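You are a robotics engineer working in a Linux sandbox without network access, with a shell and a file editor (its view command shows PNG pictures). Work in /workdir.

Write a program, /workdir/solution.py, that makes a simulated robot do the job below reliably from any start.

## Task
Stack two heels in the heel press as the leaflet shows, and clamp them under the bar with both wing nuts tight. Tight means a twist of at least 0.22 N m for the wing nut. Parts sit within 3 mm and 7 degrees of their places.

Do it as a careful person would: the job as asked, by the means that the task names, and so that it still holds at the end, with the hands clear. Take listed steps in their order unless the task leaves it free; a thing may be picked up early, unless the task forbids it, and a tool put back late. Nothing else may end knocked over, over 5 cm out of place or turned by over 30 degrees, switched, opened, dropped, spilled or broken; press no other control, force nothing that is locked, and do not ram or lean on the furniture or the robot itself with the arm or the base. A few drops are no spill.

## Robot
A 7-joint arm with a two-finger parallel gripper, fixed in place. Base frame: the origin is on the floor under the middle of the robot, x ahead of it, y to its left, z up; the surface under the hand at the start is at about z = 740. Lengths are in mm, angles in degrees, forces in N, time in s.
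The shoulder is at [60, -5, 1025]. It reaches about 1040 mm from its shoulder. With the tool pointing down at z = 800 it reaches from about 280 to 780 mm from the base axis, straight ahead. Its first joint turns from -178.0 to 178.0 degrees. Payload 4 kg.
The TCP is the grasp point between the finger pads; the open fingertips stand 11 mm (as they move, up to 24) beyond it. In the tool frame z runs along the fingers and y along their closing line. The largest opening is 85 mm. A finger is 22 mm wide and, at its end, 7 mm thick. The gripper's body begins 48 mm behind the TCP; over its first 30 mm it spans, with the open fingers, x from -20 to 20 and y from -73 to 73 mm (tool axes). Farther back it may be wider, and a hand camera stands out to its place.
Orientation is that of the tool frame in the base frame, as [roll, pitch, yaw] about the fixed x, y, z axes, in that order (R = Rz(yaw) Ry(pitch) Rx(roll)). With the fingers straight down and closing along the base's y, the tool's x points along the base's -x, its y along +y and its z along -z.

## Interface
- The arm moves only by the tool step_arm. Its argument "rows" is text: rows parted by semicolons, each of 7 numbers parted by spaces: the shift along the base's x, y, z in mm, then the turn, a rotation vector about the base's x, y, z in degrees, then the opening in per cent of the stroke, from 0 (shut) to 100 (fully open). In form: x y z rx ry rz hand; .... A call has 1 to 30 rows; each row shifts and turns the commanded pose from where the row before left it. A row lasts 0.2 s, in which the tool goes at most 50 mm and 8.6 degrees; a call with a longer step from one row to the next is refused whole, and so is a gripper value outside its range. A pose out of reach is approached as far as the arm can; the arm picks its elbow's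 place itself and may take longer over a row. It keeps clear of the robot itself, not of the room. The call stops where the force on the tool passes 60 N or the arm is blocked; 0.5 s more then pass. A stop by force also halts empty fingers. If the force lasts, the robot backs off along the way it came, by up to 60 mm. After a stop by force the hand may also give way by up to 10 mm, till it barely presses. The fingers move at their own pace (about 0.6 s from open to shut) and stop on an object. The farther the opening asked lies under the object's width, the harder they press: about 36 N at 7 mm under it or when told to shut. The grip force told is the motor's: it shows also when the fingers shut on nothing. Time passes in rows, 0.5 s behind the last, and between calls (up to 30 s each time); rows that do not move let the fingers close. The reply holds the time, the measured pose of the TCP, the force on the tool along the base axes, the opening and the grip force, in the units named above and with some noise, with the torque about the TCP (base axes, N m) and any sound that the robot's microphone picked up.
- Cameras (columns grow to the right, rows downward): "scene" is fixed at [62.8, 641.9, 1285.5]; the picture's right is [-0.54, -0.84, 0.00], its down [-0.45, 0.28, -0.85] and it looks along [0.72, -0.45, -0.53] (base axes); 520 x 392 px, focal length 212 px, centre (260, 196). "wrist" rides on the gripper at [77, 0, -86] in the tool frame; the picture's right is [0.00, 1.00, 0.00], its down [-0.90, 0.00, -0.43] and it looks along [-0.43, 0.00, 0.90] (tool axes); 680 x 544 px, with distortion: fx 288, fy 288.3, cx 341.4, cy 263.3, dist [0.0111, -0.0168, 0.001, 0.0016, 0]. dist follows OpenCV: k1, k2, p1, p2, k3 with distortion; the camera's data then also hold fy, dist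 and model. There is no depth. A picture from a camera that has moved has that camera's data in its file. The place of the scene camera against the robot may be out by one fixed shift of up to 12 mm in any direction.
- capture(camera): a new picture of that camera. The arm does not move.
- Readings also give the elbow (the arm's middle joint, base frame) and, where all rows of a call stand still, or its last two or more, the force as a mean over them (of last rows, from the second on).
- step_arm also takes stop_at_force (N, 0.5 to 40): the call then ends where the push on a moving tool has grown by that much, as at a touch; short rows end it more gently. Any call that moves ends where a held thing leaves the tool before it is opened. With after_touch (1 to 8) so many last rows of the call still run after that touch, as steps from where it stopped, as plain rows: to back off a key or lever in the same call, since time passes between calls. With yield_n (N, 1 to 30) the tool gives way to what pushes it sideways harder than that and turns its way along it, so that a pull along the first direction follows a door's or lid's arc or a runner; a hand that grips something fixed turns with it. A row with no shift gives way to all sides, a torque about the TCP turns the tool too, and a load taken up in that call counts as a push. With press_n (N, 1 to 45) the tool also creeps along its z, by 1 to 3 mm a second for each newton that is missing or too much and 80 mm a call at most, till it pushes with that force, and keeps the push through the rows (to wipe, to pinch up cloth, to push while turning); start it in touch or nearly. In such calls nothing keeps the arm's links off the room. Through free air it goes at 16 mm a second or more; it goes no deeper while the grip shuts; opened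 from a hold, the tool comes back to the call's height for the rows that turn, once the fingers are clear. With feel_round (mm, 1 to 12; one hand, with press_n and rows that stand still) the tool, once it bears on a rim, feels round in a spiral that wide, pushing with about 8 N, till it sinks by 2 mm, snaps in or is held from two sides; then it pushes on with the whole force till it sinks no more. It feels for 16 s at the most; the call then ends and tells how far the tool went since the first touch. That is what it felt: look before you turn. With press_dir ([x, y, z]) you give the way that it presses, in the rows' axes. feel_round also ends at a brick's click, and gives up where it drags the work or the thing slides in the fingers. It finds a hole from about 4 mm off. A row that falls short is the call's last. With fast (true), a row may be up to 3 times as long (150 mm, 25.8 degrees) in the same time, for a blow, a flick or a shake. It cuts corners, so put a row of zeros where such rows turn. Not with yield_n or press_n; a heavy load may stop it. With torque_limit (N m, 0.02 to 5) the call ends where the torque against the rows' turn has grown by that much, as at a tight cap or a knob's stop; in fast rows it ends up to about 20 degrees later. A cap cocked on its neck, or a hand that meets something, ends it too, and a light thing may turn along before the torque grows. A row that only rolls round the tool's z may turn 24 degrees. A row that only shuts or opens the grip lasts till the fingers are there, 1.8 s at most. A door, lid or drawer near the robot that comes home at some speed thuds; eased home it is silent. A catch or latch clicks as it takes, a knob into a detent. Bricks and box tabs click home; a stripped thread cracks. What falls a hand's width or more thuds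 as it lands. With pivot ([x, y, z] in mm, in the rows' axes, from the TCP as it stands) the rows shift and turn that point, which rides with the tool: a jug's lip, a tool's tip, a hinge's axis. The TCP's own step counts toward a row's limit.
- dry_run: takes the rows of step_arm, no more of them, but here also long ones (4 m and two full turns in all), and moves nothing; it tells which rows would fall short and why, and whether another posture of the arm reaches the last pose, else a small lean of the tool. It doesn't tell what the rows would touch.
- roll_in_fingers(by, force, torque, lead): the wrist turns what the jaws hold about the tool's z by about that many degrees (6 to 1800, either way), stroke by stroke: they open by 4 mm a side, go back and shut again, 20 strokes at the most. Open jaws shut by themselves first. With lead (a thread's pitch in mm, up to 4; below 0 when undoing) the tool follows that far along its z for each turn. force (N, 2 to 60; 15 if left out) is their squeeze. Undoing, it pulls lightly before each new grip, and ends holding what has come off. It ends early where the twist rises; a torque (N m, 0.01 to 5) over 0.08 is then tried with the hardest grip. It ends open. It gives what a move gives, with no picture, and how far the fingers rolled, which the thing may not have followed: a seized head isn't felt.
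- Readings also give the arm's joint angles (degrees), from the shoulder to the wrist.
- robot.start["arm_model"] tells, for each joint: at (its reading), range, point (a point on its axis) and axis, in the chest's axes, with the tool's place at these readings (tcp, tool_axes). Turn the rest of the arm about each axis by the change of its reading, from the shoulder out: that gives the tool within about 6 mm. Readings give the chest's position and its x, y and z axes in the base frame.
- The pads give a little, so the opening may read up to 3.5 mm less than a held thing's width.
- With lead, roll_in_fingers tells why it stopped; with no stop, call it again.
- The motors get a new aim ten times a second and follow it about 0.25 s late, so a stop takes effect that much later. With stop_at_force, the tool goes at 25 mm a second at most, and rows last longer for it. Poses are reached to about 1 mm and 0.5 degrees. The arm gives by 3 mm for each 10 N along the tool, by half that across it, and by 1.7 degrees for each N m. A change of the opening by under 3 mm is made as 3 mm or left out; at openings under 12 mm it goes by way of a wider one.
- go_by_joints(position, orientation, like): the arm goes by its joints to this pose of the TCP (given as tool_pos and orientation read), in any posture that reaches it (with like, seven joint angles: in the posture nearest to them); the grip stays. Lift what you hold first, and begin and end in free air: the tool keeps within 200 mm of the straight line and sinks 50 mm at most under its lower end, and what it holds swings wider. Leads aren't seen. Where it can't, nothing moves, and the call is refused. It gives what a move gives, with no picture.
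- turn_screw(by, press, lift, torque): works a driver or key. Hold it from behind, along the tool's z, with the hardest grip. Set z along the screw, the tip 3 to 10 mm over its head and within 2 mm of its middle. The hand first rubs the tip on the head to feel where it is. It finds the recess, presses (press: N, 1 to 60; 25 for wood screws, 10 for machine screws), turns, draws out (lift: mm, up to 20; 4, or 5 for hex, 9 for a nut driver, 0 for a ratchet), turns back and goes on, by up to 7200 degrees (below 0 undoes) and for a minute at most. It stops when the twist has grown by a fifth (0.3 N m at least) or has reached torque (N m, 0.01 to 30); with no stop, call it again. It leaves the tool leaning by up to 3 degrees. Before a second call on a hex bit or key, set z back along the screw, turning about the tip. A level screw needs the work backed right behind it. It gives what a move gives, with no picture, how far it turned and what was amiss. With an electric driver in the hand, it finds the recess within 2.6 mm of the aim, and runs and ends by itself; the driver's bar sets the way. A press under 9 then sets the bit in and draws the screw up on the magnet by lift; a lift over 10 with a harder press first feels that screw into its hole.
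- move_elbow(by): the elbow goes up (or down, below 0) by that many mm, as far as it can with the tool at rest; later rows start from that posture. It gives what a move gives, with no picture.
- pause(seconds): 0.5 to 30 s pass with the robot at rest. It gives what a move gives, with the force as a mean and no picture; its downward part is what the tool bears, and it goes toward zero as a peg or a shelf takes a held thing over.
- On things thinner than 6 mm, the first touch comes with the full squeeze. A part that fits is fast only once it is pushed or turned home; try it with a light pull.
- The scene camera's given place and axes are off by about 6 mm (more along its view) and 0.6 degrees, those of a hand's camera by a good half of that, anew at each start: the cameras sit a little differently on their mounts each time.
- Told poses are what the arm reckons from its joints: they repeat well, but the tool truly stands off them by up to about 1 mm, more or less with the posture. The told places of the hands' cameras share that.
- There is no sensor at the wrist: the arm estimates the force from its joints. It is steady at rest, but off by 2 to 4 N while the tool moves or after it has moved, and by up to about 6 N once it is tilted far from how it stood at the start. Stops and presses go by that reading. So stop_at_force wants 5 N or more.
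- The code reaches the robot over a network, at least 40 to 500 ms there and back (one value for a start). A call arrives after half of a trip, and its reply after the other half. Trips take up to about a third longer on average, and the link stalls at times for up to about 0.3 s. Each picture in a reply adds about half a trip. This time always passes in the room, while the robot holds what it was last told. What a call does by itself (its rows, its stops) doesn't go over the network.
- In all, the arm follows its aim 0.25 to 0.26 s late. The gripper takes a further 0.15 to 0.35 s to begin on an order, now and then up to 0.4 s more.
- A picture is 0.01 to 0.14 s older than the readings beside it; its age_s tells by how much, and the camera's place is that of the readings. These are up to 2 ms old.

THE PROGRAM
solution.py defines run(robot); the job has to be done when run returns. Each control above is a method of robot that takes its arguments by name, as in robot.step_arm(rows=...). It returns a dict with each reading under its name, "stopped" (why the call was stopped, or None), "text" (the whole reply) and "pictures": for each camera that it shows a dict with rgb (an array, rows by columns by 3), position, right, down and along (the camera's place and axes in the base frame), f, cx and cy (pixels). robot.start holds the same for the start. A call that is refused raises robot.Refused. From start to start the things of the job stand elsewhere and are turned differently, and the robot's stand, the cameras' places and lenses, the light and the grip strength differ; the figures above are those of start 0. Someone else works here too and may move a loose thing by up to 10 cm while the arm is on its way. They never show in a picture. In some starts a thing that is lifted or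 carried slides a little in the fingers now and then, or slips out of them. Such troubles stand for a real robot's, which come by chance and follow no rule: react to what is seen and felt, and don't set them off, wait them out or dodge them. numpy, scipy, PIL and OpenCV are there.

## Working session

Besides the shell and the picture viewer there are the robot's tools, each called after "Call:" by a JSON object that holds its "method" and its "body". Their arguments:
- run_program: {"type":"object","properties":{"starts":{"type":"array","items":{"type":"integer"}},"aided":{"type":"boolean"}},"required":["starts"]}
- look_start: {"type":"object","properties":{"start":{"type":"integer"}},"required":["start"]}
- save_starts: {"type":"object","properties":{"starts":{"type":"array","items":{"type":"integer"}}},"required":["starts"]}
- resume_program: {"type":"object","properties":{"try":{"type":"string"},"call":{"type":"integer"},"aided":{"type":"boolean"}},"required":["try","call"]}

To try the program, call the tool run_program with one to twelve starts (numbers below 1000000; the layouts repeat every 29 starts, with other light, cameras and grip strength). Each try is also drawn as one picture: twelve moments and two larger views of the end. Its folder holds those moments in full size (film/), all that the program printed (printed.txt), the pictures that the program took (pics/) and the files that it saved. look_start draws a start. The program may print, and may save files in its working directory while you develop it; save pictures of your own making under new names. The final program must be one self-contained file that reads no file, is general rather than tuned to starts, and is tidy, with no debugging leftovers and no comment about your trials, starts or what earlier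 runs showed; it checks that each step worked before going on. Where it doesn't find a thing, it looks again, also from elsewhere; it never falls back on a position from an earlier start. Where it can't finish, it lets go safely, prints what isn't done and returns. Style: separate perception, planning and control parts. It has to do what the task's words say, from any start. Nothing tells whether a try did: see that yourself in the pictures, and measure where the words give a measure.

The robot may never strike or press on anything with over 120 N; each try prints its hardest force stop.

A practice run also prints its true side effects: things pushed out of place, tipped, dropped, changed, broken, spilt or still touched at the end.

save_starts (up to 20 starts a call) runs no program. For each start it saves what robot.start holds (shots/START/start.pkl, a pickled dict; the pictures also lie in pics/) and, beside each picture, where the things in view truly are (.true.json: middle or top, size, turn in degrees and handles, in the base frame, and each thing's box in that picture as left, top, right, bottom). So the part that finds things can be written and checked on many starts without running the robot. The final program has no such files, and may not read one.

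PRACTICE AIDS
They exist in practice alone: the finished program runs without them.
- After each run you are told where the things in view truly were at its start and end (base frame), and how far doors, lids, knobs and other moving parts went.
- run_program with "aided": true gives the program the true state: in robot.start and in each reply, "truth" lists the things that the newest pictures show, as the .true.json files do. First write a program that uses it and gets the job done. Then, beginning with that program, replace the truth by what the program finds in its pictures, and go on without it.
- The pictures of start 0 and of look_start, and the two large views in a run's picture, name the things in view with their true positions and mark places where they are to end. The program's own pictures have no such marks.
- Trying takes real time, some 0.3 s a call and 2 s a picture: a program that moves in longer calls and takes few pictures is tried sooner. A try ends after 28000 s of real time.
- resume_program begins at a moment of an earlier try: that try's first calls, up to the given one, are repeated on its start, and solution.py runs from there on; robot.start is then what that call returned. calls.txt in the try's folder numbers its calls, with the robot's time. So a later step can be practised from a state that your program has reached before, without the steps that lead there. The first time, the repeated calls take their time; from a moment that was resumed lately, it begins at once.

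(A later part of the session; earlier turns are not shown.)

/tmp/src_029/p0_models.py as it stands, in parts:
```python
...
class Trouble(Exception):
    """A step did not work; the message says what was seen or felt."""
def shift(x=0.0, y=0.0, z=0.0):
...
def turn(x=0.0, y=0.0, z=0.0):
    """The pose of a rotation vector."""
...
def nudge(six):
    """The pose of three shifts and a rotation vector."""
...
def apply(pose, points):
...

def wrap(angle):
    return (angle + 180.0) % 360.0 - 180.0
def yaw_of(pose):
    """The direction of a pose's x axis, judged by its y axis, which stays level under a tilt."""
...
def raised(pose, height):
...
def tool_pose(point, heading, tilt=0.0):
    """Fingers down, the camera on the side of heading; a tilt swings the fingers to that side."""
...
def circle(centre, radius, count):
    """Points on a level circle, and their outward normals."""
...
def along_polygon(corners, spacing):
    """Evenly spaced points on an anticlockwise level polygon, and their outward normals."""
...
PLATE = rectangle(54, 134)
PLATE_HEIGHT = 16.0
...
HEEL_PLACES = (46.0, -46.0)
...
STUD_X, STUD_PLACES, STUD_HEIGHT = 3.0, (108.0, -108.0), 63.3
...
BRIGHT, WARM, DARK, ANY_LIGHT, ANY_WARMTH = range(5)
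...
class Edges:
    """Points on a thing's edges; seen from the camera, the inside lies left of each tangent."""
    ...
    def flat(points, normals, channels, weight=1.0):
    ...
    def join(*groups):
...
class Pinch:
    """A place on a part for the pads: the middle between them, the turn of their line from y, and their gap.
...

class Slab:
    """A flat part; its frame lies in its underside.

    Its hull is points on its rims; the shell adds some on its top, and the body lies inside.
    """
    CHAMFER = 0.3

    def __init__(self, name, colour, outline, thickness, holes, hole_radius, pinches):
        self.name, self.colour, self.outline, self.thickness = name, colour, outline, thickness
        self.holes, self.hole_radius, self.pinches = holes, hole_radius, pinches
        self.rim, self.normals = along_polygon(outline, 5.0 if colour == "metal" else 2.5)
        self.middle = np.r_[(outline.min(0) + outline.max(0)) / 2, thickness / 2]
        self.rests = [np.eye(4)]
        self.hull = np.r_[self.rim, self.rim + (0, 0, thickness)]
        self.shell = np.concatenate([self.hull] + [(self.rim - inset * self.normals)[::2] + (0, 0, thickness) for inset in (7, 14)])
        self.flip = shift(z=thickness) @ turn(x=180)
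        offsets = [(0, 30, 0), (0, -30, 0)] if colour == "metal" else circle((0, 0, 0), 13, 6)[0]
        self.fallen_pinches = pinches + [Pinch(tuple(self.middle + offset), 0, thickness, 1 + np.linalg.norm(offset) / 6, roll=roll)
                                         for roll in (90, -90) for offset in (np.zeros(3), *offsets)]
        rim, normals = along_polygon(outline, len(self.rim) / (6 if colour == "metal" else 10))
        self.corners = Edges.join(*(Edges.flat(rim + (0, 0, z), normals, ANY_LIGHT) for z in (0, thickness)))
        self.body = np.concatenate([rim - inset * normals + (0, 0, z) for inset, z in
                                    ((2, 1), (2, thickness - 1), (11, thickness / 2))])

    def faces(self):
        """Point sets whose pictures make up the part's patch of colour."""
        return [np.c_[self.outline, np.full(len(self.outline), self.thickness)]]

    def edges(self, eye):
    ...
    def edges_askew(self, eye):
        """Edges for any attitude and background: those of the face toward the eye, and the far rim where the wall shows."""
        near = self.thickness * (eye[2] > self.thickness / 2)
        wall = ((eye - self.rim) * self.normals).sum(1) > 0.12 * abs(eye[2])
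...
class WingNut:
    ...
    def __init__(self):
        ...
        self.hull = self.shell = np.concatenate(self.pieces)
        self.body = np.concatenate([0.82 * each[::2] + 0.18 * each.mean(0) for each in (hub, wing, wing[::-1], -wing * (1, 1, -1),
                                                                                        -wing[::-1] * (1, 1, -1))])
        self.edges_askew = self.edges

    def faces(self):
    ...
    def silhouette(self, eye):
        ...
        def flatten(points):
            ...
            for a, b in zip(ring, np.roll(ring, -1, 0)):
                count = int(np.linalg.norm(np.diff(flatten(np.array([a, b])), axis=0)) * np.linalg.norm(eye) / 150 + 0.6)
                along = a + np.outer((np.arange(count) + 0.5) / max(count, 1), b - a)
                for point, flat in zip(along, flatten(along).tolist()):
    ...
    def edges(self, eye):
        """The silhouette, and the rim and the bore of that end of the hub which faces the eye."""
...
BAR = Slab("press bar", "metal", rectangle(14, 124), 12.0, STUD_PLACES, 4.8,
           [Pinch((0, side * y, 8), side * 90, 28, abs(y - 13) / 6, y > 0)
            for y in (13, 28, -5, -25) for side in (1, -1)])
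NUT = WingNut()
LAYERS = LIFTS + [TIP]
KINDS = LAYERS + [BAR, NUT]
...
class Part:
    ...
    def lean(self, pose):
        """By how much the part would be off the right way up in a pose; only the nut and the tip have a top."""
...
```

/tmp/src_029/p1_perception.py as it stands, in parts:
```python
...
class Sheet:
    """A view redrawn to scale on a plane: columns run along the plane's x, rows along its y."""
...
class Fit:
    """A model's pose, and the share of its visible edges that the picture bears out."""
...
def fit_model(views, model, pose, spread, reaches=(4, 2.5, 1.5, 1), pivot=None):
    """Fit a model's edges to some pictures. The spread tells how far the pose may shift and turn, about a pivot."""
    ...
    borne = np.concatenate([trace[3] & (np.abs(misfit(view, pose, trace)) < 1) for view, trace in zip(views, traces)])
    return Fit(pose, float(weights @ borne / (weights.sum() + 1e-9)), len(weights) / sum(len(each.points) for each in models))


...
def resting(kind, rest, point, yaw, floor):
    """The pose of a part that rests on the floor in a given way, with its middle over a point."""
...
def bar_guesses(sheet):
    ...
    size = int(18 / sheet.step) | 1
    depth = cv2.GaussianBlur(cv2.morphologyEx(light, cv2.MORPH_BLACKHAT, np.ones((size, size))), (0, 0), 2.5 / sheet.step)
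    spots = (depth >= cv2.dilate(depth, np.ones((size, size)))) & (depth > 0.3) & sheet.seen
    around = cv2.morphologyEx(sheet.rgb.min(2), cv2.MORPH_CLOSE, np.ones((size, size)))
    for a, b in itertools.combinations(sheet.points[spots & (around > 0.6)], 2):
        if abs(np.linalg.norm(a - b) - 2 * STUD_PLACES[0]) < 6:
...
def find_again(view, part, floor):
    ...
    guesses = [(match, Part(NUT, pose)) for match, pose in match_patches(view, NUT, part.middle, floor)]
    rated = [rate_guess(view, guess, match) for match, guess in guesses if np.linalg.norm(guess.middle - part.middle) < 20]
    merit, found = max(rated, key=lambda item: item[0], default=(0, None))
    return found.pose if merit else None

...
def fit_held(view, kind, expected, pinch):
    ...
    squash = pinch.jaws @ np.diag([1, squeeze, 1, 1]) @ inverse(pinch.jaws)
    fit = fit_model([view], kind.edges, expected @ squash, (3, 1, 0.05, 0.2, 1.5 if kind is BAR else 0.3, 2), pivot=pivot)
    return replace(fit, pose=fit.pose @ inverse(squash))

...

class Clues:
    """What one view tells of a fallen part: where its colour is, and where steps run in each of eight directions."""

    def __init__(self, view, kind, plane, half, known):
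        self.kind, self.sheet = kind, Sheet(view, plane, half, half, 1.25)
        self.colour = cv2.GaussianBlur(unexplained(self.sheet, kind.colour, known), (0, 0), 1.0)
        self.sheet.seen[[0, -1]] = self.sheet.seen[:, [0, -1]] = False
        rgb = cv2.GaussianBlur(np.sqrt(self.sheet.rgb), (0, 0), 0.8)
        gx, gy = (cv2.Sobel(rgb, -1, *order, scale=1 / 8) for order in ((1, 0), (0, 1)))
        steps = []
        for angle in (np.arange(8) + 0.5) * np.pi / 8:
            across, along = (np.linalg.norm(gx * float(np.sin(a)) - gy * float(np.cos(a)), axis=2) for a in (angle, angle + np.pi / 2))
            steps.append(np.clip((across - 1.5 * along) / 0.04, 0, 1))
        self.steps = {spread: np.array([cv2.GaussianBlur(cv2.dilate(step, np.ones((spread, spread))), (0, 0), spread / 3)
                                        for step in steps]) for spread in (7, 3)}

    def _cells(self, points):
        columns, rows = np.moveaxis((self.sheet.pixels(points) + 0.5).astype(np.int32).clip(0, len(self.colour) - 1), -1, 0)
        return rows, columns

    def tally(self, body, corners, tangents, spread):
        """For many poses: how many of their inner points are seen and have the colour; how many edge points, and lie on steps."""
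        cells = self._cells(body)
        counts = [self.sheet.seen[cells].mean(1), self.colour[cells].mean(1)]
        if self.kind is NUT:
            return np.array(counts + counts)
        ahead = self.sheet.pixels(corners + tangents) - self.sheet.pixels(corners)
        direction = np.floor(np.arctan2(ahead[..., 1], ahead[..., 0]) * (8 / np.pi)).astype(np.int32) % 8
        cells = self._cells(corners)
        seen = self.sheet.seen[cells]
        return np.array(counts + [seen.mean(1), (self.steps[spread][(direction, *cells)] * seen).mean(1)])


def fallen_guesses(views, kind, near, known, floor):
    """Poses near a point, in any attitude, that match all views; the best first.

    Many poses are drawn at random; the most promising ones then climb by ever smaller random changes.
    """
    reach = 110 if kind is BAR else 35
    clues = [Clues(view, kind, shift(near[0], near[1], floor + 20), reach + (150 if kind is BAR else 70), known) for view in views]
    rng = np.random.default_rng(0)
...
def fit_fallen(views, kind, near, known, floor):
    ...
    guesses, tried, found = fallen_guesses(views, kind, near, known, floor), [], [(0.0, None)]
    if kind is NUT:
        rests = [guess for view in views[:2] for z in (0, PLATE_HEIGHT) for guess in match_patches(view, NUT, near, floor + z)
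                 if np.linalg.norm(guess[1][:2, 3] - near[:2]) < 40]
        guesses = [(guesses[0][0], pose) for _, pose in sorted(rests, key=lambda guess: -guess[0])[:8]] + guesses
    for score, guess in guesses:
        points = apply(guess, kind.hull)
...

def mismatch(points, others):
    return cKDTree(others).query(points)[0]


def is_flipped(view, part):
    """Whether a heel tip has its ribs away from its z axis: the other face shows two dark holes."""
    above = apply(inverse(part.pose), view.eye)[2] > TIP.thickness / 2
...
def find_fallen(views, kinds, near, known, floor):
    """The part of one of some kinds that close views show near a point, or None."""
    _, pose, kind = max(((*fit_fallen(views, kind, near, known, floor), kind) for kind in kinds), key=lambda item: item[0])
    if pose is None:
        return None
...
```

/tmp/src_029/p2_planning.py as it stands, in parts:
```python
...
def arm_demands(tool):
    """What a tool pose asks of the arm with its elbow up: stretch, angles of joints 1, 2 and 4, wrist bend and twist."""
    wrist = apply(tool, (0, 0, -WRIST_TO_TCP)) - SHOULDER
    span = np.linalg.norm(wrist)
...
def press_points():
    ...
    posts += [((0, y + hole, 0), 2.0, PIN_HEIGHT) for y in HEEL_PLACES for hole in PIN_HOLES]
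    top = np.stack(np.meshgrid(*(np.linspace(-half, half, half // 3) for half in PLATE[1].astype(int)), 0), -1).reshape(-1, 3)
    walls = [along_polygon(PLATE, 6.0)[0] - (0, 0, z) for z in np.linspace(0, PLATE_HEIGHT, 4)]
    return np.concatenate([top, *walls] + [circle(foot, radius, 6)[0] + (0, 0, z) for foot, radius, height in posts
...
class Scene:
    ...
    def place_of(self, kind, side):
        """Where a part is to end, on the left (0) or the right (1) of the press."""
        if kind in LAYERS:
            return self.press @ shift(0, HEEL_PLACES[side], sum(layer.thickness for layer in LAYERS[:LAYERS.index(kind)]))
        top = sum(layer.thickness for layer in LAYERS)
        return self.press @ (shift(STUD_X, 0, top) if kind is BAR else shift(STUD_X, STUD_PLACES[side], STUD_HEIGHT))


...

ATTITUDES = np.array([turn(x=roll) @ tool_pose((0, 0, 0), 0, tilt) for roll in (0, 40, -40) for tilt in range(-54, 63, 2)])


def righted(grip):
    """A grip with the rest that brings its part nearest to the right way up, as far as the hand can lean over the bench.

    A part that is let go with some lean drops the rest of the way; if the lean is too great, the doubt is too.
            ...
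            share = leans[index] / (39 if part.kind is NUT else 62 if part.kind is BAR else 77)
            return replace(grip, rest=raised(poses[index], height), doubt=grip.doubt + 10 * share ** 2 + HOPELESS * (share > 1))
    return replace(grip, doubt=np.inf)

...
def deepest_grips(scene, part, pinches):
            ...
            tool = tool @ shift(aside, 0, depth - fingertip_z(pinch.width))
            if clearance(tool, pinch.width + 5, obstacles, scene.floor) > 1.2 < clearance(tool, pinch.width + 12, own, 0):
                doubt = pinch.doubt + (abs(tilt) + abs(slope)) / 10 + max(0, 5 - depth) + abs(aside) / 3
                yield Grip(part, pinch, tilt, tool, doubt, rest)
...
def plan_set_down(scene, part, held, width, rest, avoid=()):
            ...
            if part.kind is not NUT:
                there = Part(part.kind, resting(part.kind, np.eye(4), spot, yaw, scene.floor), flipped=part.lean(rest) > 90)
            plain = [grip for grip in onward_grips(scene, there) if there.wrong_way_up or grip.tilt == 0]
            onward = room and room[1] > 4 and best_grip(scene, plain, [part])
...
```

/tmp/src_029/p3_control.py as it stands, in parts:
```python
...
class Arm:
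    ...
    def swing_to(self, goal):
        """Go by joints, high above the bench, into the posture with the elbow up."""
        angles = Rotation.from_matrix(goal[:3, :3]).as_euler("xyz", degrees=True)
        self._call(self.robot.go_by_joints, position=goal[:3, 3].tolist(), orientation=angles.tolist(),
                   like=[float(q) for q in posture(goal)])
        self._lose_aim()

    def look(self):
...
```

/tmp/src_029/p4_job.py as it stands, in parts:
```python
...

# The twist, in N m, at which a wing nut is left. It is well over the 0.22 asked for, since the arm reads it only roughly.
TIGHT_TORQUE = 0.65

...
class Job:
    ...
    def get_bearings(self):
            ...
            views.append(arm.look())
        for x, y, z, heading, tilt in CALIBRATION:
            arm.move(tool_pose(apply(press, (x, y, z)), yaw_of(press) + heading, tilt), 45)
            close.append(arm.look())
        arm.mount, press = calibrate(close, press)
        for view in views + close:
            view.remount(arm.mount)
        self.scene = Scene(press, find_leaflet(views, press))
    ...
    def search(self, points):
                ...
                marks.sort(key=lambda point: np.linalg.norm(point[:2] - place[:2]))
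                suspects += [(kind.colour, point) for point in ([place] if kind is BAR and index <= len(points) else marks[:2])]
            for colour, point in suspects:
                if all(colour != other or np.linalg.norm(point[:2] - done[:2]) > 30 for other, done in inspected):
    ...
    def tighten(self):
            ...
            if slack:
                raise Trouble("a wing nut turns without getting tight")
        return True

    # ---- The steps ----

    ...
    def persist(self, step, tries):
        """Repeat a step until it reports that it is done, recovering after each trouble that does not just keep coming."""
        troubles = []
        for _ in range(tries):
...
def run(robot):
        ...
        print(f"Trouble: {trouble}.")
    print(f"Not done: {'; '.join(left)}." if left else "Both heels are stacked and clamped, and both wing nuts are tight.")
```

```bash
cd /workdir; python3 - <<'E'
exec(open('dev/ed.py').read())
cut('src/p0_models.py','class Slab:','    def faces(self):','''class Slab:
    """A flat part; its frame lies in its underside.

    Its hull is points on its rims, and its shell adds some on its top. Its body and corners are a few points
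    inside it and on its edges, for a quick comparison with a picture.
    """
    CHAMFER = 0.3

    def __init__(self, name, colour, outline, thickness, holes, hole_radius, pinches):
        self.name, self.colour, self.outline, self.thickness = name, colour, outline, thickness
        self.holes, self.hole_radius, self.pinches = holes, hole_radius, pinches
        long = colour == "metal"
        self.middle = np.r_[(outline.min(0) + outline.max(0)) / 2, thickness / 2]
        self.rests, self.flip = [np.eye(4)], shift(z=thickness) @ turn(x=180)
        self.rim, self.normals = along_polygon(outline, 5.0 if long else 2.5)
        top = self.rim + (0, 0, thickness)
        self.hull = np.r_[self.rim, top]
        self.shell = np.concatenate([self.hull] + [(top - inset * self.normals)[::2] for inset in (7, 14)])
        rim, normals = along_polygon(outline, 18.0 if long else 7.0)
        self.corners = Edges.join(*(Edges.flat(rim + (0, 0, z), normals, ANY_LIGHT) for z in (0, thickness)))
        self.body = np.concatenate([rim - inset * normals + (0, 0, z)
                                    for inset, z in ((2, 1), (2, thickness - 1), (11, thickness / 2))])
        offsets = [(0, 0, 0), *([(0, 30, 0), (0, -30, 0)] if long else circle((0, 0, 0), 13, 6)[0])]
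        self.fallen_pinches = pinches + [
            Pinch(tuple(self.middle + offset), 0, thickness, 1 + np.linalg.norm(offset) / 6, roll=roll)
            for roll in (90, -90) for offset in offsets]

''')
edit('src/p0_models.py',
('''        """Edges for any attitude and background: those of the face toward the eye, and the far rim where the wall shows."""
''','''        """Edges for any attitude and background: of the face toward the eye, and the far rim where the wall shows."""
'''),
('''        self.body = np.concatenate([0.82 * each[::2] + 0.18 * each.mean(0) for each in (hub, wing, wing[::-1], -wing * (1, 1, -1),
                                                                                        -wing[::-1] * (1, 1, -1))])
''','''        self.body = np.concatenate([0.82 * each + 0.18 * each.mean(0) for each in (hub[::2], *self.pieces[1:])])
'''),
('''                count = int(np.linalg.norm(np.diff(flatten(np.array([a, b])), axis=0)) * np.linalg.norm(eye) / 150 + 0.6)
''','''                length = np.linalg.norm(np.diff(flatten(np.array([a, b])), axis=0)) * np.linalg.norm(eye) / 100
                count = int(length / 1.5 + 0.6)
'''))
edit('src/p1_perception.py',
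('''    return Fit(pose, float(weights @ borne / (weights.sum() + 1e-9)), len(weights) / sum(len(each.points) for each in models))
''','''    seen = len(weights) / sum(len(edges.points) for edges in models)
    return Fit(pose, float(weights @ borne / (weights.sum() + 1e-9)), seen)
'''),
('''    depth = cv2.GaussianBlur(cv2.morphologyEx(light, cv2.MORPH_BLACKHAT, np.ones((size, size))), (0, 0), 2.5 / sheet.step)
    spots = (depth >= cv2.dilate(depth, np.ones((size, size)))) & (depth > 0.3) & sheet.seen
    around = cv2.morphologyEx(sheet.rgb.min(2), cv2.MORPH_CLOSE, np.ones((size, size)))
''','''    window = np.ones((size, size))
    depth = cv2.GaussianBlur(cv2.morphologyEx(light, cv2.MORPH_BLACKHAT, window), (0, 0), 2.5 / sheet.step)
    spots = (depth >= cv2.dilate(depth, window)) & (depth > 0.3) & sheet.seen
    around = cv2.morphologyEx(sheet.rgb.min(2), cv2.MORPH_CLOSE, window)
'''),
('''    rated = [rate_guess(view, guess, match) for match, guess in guesses if np.linalg.norm(guess.middle - part.middle) < 20]
''','''    rated = [rate_guess(view, guess, match) for match, guess in guesses
             if np.linalg.norm(guess.middle - part.middle) < 20]
'''),
('''    fit = fit_model([view], kind.edges, expected @ squash, (3, 1, 0.05, 0.2, 1.5 if kind is BAR else 0.3, 2), pivot=pivot)
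''','''    spread = (3, 1, 0.05, 0.2, 1.5 if kind is BAR else 0.3, 2)
    fit = fit_model([view], kind.edges, expected @ squash, spread, pivot=pivot)
'''))
cut('src/p1_perception.py','class Clues:','def mismatch','''class Clues:
    """What one view tells of a fallen part: where its colour is, and where steps run in each of eight directions."""

    def __init__(self, view, kind, plane, half, known):
        self.kind, self.sheet = kind, Sheet(view, plane, half, half, 1.25)
        self.colour = cv2.GaussianBlur(unexplained(self.sheet, kind.colour, known), (0, 0), 1.0)
        self.sheet.seen[[0, -1]] = self.sheet.seen[:, [0, -1]] = False
        rgb = cv2.GaussianBlur(np.sqrt(self.sheet.rgb), (0, 0), 0.8)
        gx, gy = (cv2.Sobel(rgb, -1, *order, scale=1 / 8) for order in ((1, 0), (0, 1)))
        slopes = [np.linalg.norm(gx * float(np.sin(angle)) - gy * float(np.cos(angle)), axis=2)
                  for angle in (np.arange(8) + 0.5) * np.pi / 8]
        steps = [np.clip((slopes[index] - 1.5 * slopes[index - 4]) / 0.04, 0, 1) for index in range(8)]
        self.steps = {blur: np.array([cv2.GaussianBlur(cv2.dilate(step, np.ones((blur, blur))), (0, 0), blur / 3)
                                      for step in steps]) for blur in (7, 3)}

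    def _cells(self, points):
        pixels = (self.sheet.pixels(points) + 0.5).astype(np.int32).clip(0, len(self.colour) - 1)
        return pixels[..., 1], pixels[..., 0]

    def tally(self, body, corners, tangents, blur):
        """For many poses, the shares of body points seen and coloured, and of corner points seen and on steps.

        A nut has no sharp edges, so its colour counts twice.
        """
        cells = self._cells(body)
        shares = [self.sheet.seen[cells].mean(1), self.colour[cells].mean(1)]
        if self.kind is NUT:
            return np.array(shares + shares)
        ahead = self.sheet.pixels(corners + tangents) - self.sheet.pixels(corners)
        direction = np.floor(np.arctan2(ahead[..., 1], ahead[..., 0]) * (8 / np.pi)).astype(np.int32) % 8
        cells = self._cells(corners)
        seen = self.sheet.seen[cells]
        return np.array(shares + [seen.mean(1), (self.steps[blur][(direction, *cells)] * seen).mean(1)])


def fallen_guesses(views, kind, near, known, floor):
    """Scores and poses near a point, in any attitude, that match all views; the best first.

    Many poses are drawn at random; the most promising ones then climb by ever smaller random changes.
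    """
    reach, half, count = (110, 260, 60000) if kind is BAR else (35, 105, 15000)
    clues = [Clues(view, kind, shift(near[0], near[1], floor + 20), half, known) for view in views]
    rims, ways = (kind.body, kind.body) if kind is NUT else (kind.corners.points, kind.corners.tangents)
    local = [np.float32(points) for points in (kind.body - kind.middle, rims - kind.middle, ways)]
    taken = [part.middle for part in known] + [(0, 0, 0)]

    def rate(middles, turns, blur):
        body, corners, tangents = (points @ np.float32(turns.as_matrix()).transpose(0, 2, 1) for points in local)
        body, corners = (points + np.float32(middles)[:, None] for points in (body, corners))
        seen, coloured, traced, on_steps = sum(clue.tally(body, corners, tangents, blur) for clue in clues)
        likeness = coloured / np.maximum(seen, 1.5) * (0.3 + on_steps / np.maximum(traced, 1.5)) / 1.3
        return likeness - (floor - body[..., 2].min(1)).clip(0) / 30 - (1 - mismatch(middles, taken) / 8).clip(0)

    rng = np.random.default_rng(0)
    heights = floor + 4 + rng.exponential(18, count).clip(0, 75)
    middles = np.c_[near[:2] + rng.uniform(-reach, reach, (count, 2)), heights]
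    leans = rng.normal(size=(count, 2)) * rng.choice([5, 20, 60], (count, 1))
    if kind is BAR:
        leans[:, 1] = rng.normal(0, 6, count)
    turns = Rotation.from_euler("yxz", np.c_[leans, rng.uniform(0, 360, count)], degrees=True)
    best, brood = np.argsort(-rate(middles, turns, 7))[:60], 30
    for size in np.geomspace(1, 0.08, 14):
        parents = np.repeat(best, brood)
        change = size * rng.normal(size=(len(parents), 6)) * (rng.random((len(parents), 6)) < 0.6)
        change *= (4, 20, 5, 4, 30, 4) if kind is BAR else (5, 5, 5, 20, 20, 25)
        change[::brood] = 0
        middles = middles[parents] + turns[parents].apply(change[:, :3])
        turns = turns[parents] * Rotation.from_rotvec(change[:, 3:], degrees=True)
        scores = rate(middles, turns, 7 if size > 0.4 else 3)
        best = scores.reshape(-1, brood).argmax(1) + brood * np.arange(len(best))
    return [(scores[index], nudge(np.r_[middles[index], turns[index].as_rotvec(degrees=True)]) @ shift(*-kind.middle))
            for index in best[np.argsort(-scores[best])]]


def fit_fallen(views, kind, near, known, floor):
    """The merit and the pose of a part of a kind that lies near a point in any attitude; the merit may be 0.

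    Colour tells little of a nut's attitude, so its plain rests on the bench and on the press's plate are tried first.
    """
    guesses, tried, found = fallen_guesses(views, kind, near, known, floor), [], [(0.0, None)]
    if kind is NUT:
        rests = [(match, pose) for view in views[:2] for z in (0, PLATE_HEIGHT)
                 for match, pose in match_patches(view, NUT, near, floor + z)
                 if np.linalg.norm(pose[:2, 3] - near[:2]) < 40]
        guesses = [(guesses[0][0], pose) for _, pose in sorted(rests, key=lambda rest: -rest[0])[:8]] + guesses
    for score, guess in guesses:
        points = apply(guess, kind.hull)
        fresh = all(mismatch(points, other).mean() > 1.5 for other in tried)
        if fresh and score > 0.4 and len(tried) < (16 if kind is NUT else 4):
            tried.append(points)
            pivot = guess @ shift(*kind.middle)
            fit = fit_model(views, kind.edges_askew, guess, (4, 4, 4, 10, 10, 10), (3, 2, 1.5, 1), pivot)
            if fit.support > 0.55 and fit.seen > 0.3 and fit.support + score > (1.47 if kind is BAR else 1.27):
                found.append((fit.support + score, fit.pose))
    return max(found, key=lambda item: item[0])


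''')
edit('src/p1_perception.py',
('''def mismatch(points, others):
    return cKDTree(others).query(points)[0]


''',''),
('''    _, pose, kind = max(((*fit_fallen(views, kind, near, known, floor), kind) for kind in kinds), key=lambda item: item[0])
''','''    fits = [(*fit_fallen(views, kind, near, known, floor), kind) for kind in kinds]
    _, pose, kind = max(fits, key=lambda item: item[0])
'''))
edit('src/p0_models.py',
('''def wrap(angle):''','''def mismatch(points, others):
    """How far each point lies from the nearest of some others."""
    return cKDTree(others).query(points)[0]


def wrap(angle):'''))
edit('src/p2_planning.py',
('''    """What a tool pose asks of the arm with its elbow up: stretch, angles of joints 1, 2 and 4, wrist bend and twist."""
''','''    """What a tool pose asks of the arm with its elbow up: stretch, joints 1, 2 and 4, the wrist's bend and twist."""
'''),
('''    top = np.stack(np.meshgrid(*(np.linspace(-half, half, half // 3) for half in PLATE[1].astype(int)), 0), -1).reshape(-1, 3)
''','''    grid = np.meshgrid(*(np.linspace(-half, half, int(half // 3)) for half in PLATE[1]), 0)
    top = np.stack(grid, -1).reshape(-1, 3)
'''),
('''        if kind in LAYERS:
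            return self.press @ shift(0, HEEL_PLACES[side], sum(layer.thickness for layer in LAYERS[:LAYERS.index(kind)]))
        top = sum(layer.thickness for layer in LAYERS)
        return self.press @ (shift(STUD_X, 0, top) if kind is BAR else shift(STUD_X, STUD_PLACES[side], STUD_HEIGHT))
''','''        if kind is NUT:
            return self.press @ shift(STUD_X, STUD_PLACES[side], STUD_HEIGHT)
        height = sum(layer.thickness for layer in LAYERS[:KINDS.index(kind)])
        return self.press @ (shift(STUD_X, 0, height) if kind is BAR else shift(0, HEEL_PLACES[side], height))
'''),
('''ATTITUDES = np.array([turn(x=roll) @ tool_pose((0, 0, 0), 0, tilt) for roll in (0, 40, -40) for tilt in range(-54, 63, 2)])
''','''# The ways in which the hand can lean when it sets a part down.
ATTITUDES = np.array([turn(x=roll) @ tool_pose((0, 0, 0), 0, tilt)
                      for roll in (0, 40, -40) for tilt in range(-54, 63, 2)])
'''),
('''    """A grip with the rest that brings its part nearest to the right way up, as far as the hand can lean over the bench.
''','''    """A grip with the rest that brings its part nearest to the right way up, as far as the hand can lean.
'''),
('''            return replace(grip, rest=raised(poses[index], height), doubt=grip.doubt + 10 * share ** 2 + HOPELESS * (share > 1))
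''','''            doubt = grip.doubt + 10 * share ** 2 + HOPELESS * (share > 1)
            return replace(grip, rest=raised(poses[index], height), doubt=doubt)
'''),
('''            if clearance(tool, pinch.width + 5, obstacles, scene.floor) > 1.2 < clearance(tool, pinch.width + 12, own, 0):
''','''            if (clearance(tool, pinch.width + 5, obstacles, scene.floor) > 1.2
                    and clearance(tool, pinch.width + 12, own, 0) > 1.2):
'''),
('''                there = Part(part.kind, resting(part.kind, np.eye(4), spot, yaw, scene.floor), flipped=part.lean(rest) > 90)
''','''                flat = resting(part.kind, np.eye(4), spot, yaw, scene.floor)
                there = Part(part.kind, flat, flipped=part.lean(rest) > 90)
'''))
edit('src/p4_job.py',
('''# The twist, in N m, at which a wing nut is left. It is well over the 0.22 asked for, since the arm reads it only roughly.
''','''# The twist (N m) at which a wing nut is left: well over the 0.22 asked for, since the arm reads it only roughly.
'''),
('''                suspects += [(kind.colour, point) for point in ([place] if kind is BAR and index <= len(points) else marks[:2])]
''','''                if kind is BAR and index <= len(points):
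                    marks = [place]
                suspects += [(kind.colour, point) for point in marks[:2]]
'''),
('''        """Repeat a step until it reports that it is done, recovering after each trouble that does not just keep coming."""
''','''        """Repeat a step until it reports that it is done; recover after each trouble, unless it just keeps coming."""
'''),
('''    print(f"Not done: {'; '.join(left)}." if left else "Both heels are stacked and clamped, and both wing nuts are tight.")
''','''    print(f"Not done: {'; '.join(left)}." if left else "Both heels are clamped, and both wing nuts are tight.")
'''),
('''                raise Trouble("a wing nut turns without getting tight")
''','''                raise Trouble("a wing nut turns without getting tight")
        if any(nut.pose[2, 3] > bar_top + 0.8 for nut in nuts):
            raise Trouble("a wing nut has stuck above the bar")
'''),
('''        for x, y, z, heading, tilt in CALIBRATION:
            arm.move(tool_pose(apply(press, (x, y, z)), yaw_of(press) + heading, tilt), 45)
            close.append(arm.look())
''','''        for x, y, z, heading, tilt in CALIBRATION:
            pose = tool_pose(apply(press, (x, y, z)), yaw_of(press) + heading, tilt)
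            if reachable(pose, slack=14):
                arm.move(pose, 45)
                close.append(arm.look())
'''))
edit('src/p3_control.py',
('''        """Go by joints, high above the bench, into the posture with the elbow up."""
        angles = Rotation.from_matrix(goal[:3, :3]).as_euler("xyz", degrees=True)
        self._call(self.robot.go_by_joints, position=goal[:3, 3].tolist(), orientation=angles.tolist(),
                   like=[float(q) for q in posture(goal)])
        self._lose_aim()
''','''        """Go by joints, high above the bench, into the posture with the elbow up; failing that, go straight."""
        angles = Rotation.from_matrix(goal[:3, :3]).as_euler("xyz", degrees=True)
        try:
            self._call(self.robot.go_by_joints, position=goal[:3, 3].tolist(), orientation=angles.tolist(),
                       like=[float(q) for q in posture(goal)])
            self._lose_aim()
        except Trouble:
            self.move(goal)
'''))
E
awk 'length>120 {print FILENAME": "FNR": "length}' src/*.py; (python3 dev/t_fall.py runs/027 > /tmp/f0 2>&1 &  python3 dev/t_false.py 0 > /tmp/f1 2>&1; wait; cut -c1-100 /tmp/f0; grep m1 /tmp/f1); python3 -m pyflakes --version
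```

```text
13/drop_black err [-0.3  1.   0.1] tilt 3/0 merit 1.72 sup 0.85 seen 0.77 2s
13/drop_brass err [-1.   0.7 -0.5] tilt 0/0 merit 1.60 sup 0.76 seen 0.56 4s
13/drop_brown err [-0.8  1.   0.4] tilt 17/18 merit 1.68 sup 0.88 seen 1.00 2s
13/drop_metal err [ 0.2  1.6 -1.2] tilt 2/0 merit 1.71 sup 0.74 seen 0.88 4s
13/drop_tan err [-0.8  0.9  0.5] tilt 1/0 merit 1.77 sup 0.88 seen 1.00 2s
14/drop_black err [ 0.4 -0.2 -0.3] tilt 19/161 merit 1.95 sup 0.97 seen 1.00 1s
14/drop_brass err [-0.3  0.1  0.4] tilt 91/90 merit 1.57 sup 0.90 seen 0.55 4s
14/drop_tan err [ 0.2 -0.   0.6] tilt 0/0 merit 1.70 sup 0.84 seen 0.81 2s
15/drop_black err [-1.2 -0.5  0.3] tilt 5/0 merit 1.89 sup 0.95 seen 0.50 1s
15/drop_metal err [-0.3 -0.2 -1.2] tilt 0/180 merit 1.78 sup 0.83 seen 0.70 4s
16/drop_brown err [0.3 0.8 0.7] tilt 1/0 merit 1.65 sup 0.84 seen 1.00 2s
17/drop_black err [ 1.5 -0.6  0.2] tilt 1/0 merit 1.63 sup 0.72 seen 1.00 1s
17/drop_metal err [2.8 0.1 0.1] tilt 51/50 merit 1.68 sup 0.83 seen 0.73 4s
17/drop_tan err [ 0.5 -1.5  1.8] tilt 90/90 merit 1.39 sup 0.85 seen 0.99 2s
18/drop_brass err [-0.4  0.5 -1. ] tilt 0/0 merit 1.69 sup 0.88 seen 1.00 4s
18/drop_brown err [-0.2  0.8 -0.3] tilt 1/180 merit 1.76 sup 0.93 seen 1.00 2s
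18/drop_metal err [-0.7  0.4 -1.2] tilt 87/87 merit 1.72 sup 0.84 seen 0.85 4s
18/drop_tan err [-0.3  0.7 -0.1] tilt 1/0 merit 1.79 sup 0.91 seen 0.95 2s
13/drop_tan brown m1.57 sl18 @[-81. -76.  -4.] near medium heel lift 1
python3.13: No module named pyflakes
```

```bash
cd /workdir && ls src dev runs | head -120 && wc -l src/*
```

```text
dev:
ba.py
build.sh
cam.py
ed.py
exp_drop.py
exp_nut.py
exp_nut2.py
exp_post.py
exp_slip.py
exp_survey.py
exp_tight.py
exp_touch.py
h.py
hooks.py
lg.sh
lib0.py
lib1.py
mont.py
sum.sh
t_bias.py
t_cal.py
t_fall.py
t_fall2.py
t_false.py
t_nut.py
t_parts.py
t_plan.py
t_plate.py
t_plate2.py

runs:
002_start0
003_start0
004_start0
005_start0
006_start1
006_start10
006_start13
006_start2
006_start3
006_start5
006_start6
006_start8
007_start0
008_start0
009_start0
010_start0
011_start0
012_start0
013_start0
014_start0
015_start0
016_start0
017_start0
018_start0
019_start0
020_start0
021_start0
021_start1
022_start0
023_start0
024_start0
025_start2
025_start3
025_start4
025_start5
026_start10
026_start11
026_start12
026_start2
026_start6
026_start7
026_start8
026_start9
027_start13
027_start14
027_start15
027_start16
027_start17
027_start18
028_start13
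028_start14
028_start15
028_start16
029_start15
029_start16
029_start17
029_start18
029_start19
029_start2

src:
p0_models.py
p1_perception.py
p2_planning.py
p3_control.py
p4_job.py
  419 src/p0_models.py
  540 src/p1_perception.py
  462 src/p2_planning.py
  116 src/p3_control.py
  474 src/p4_job.py
 2011 total
```

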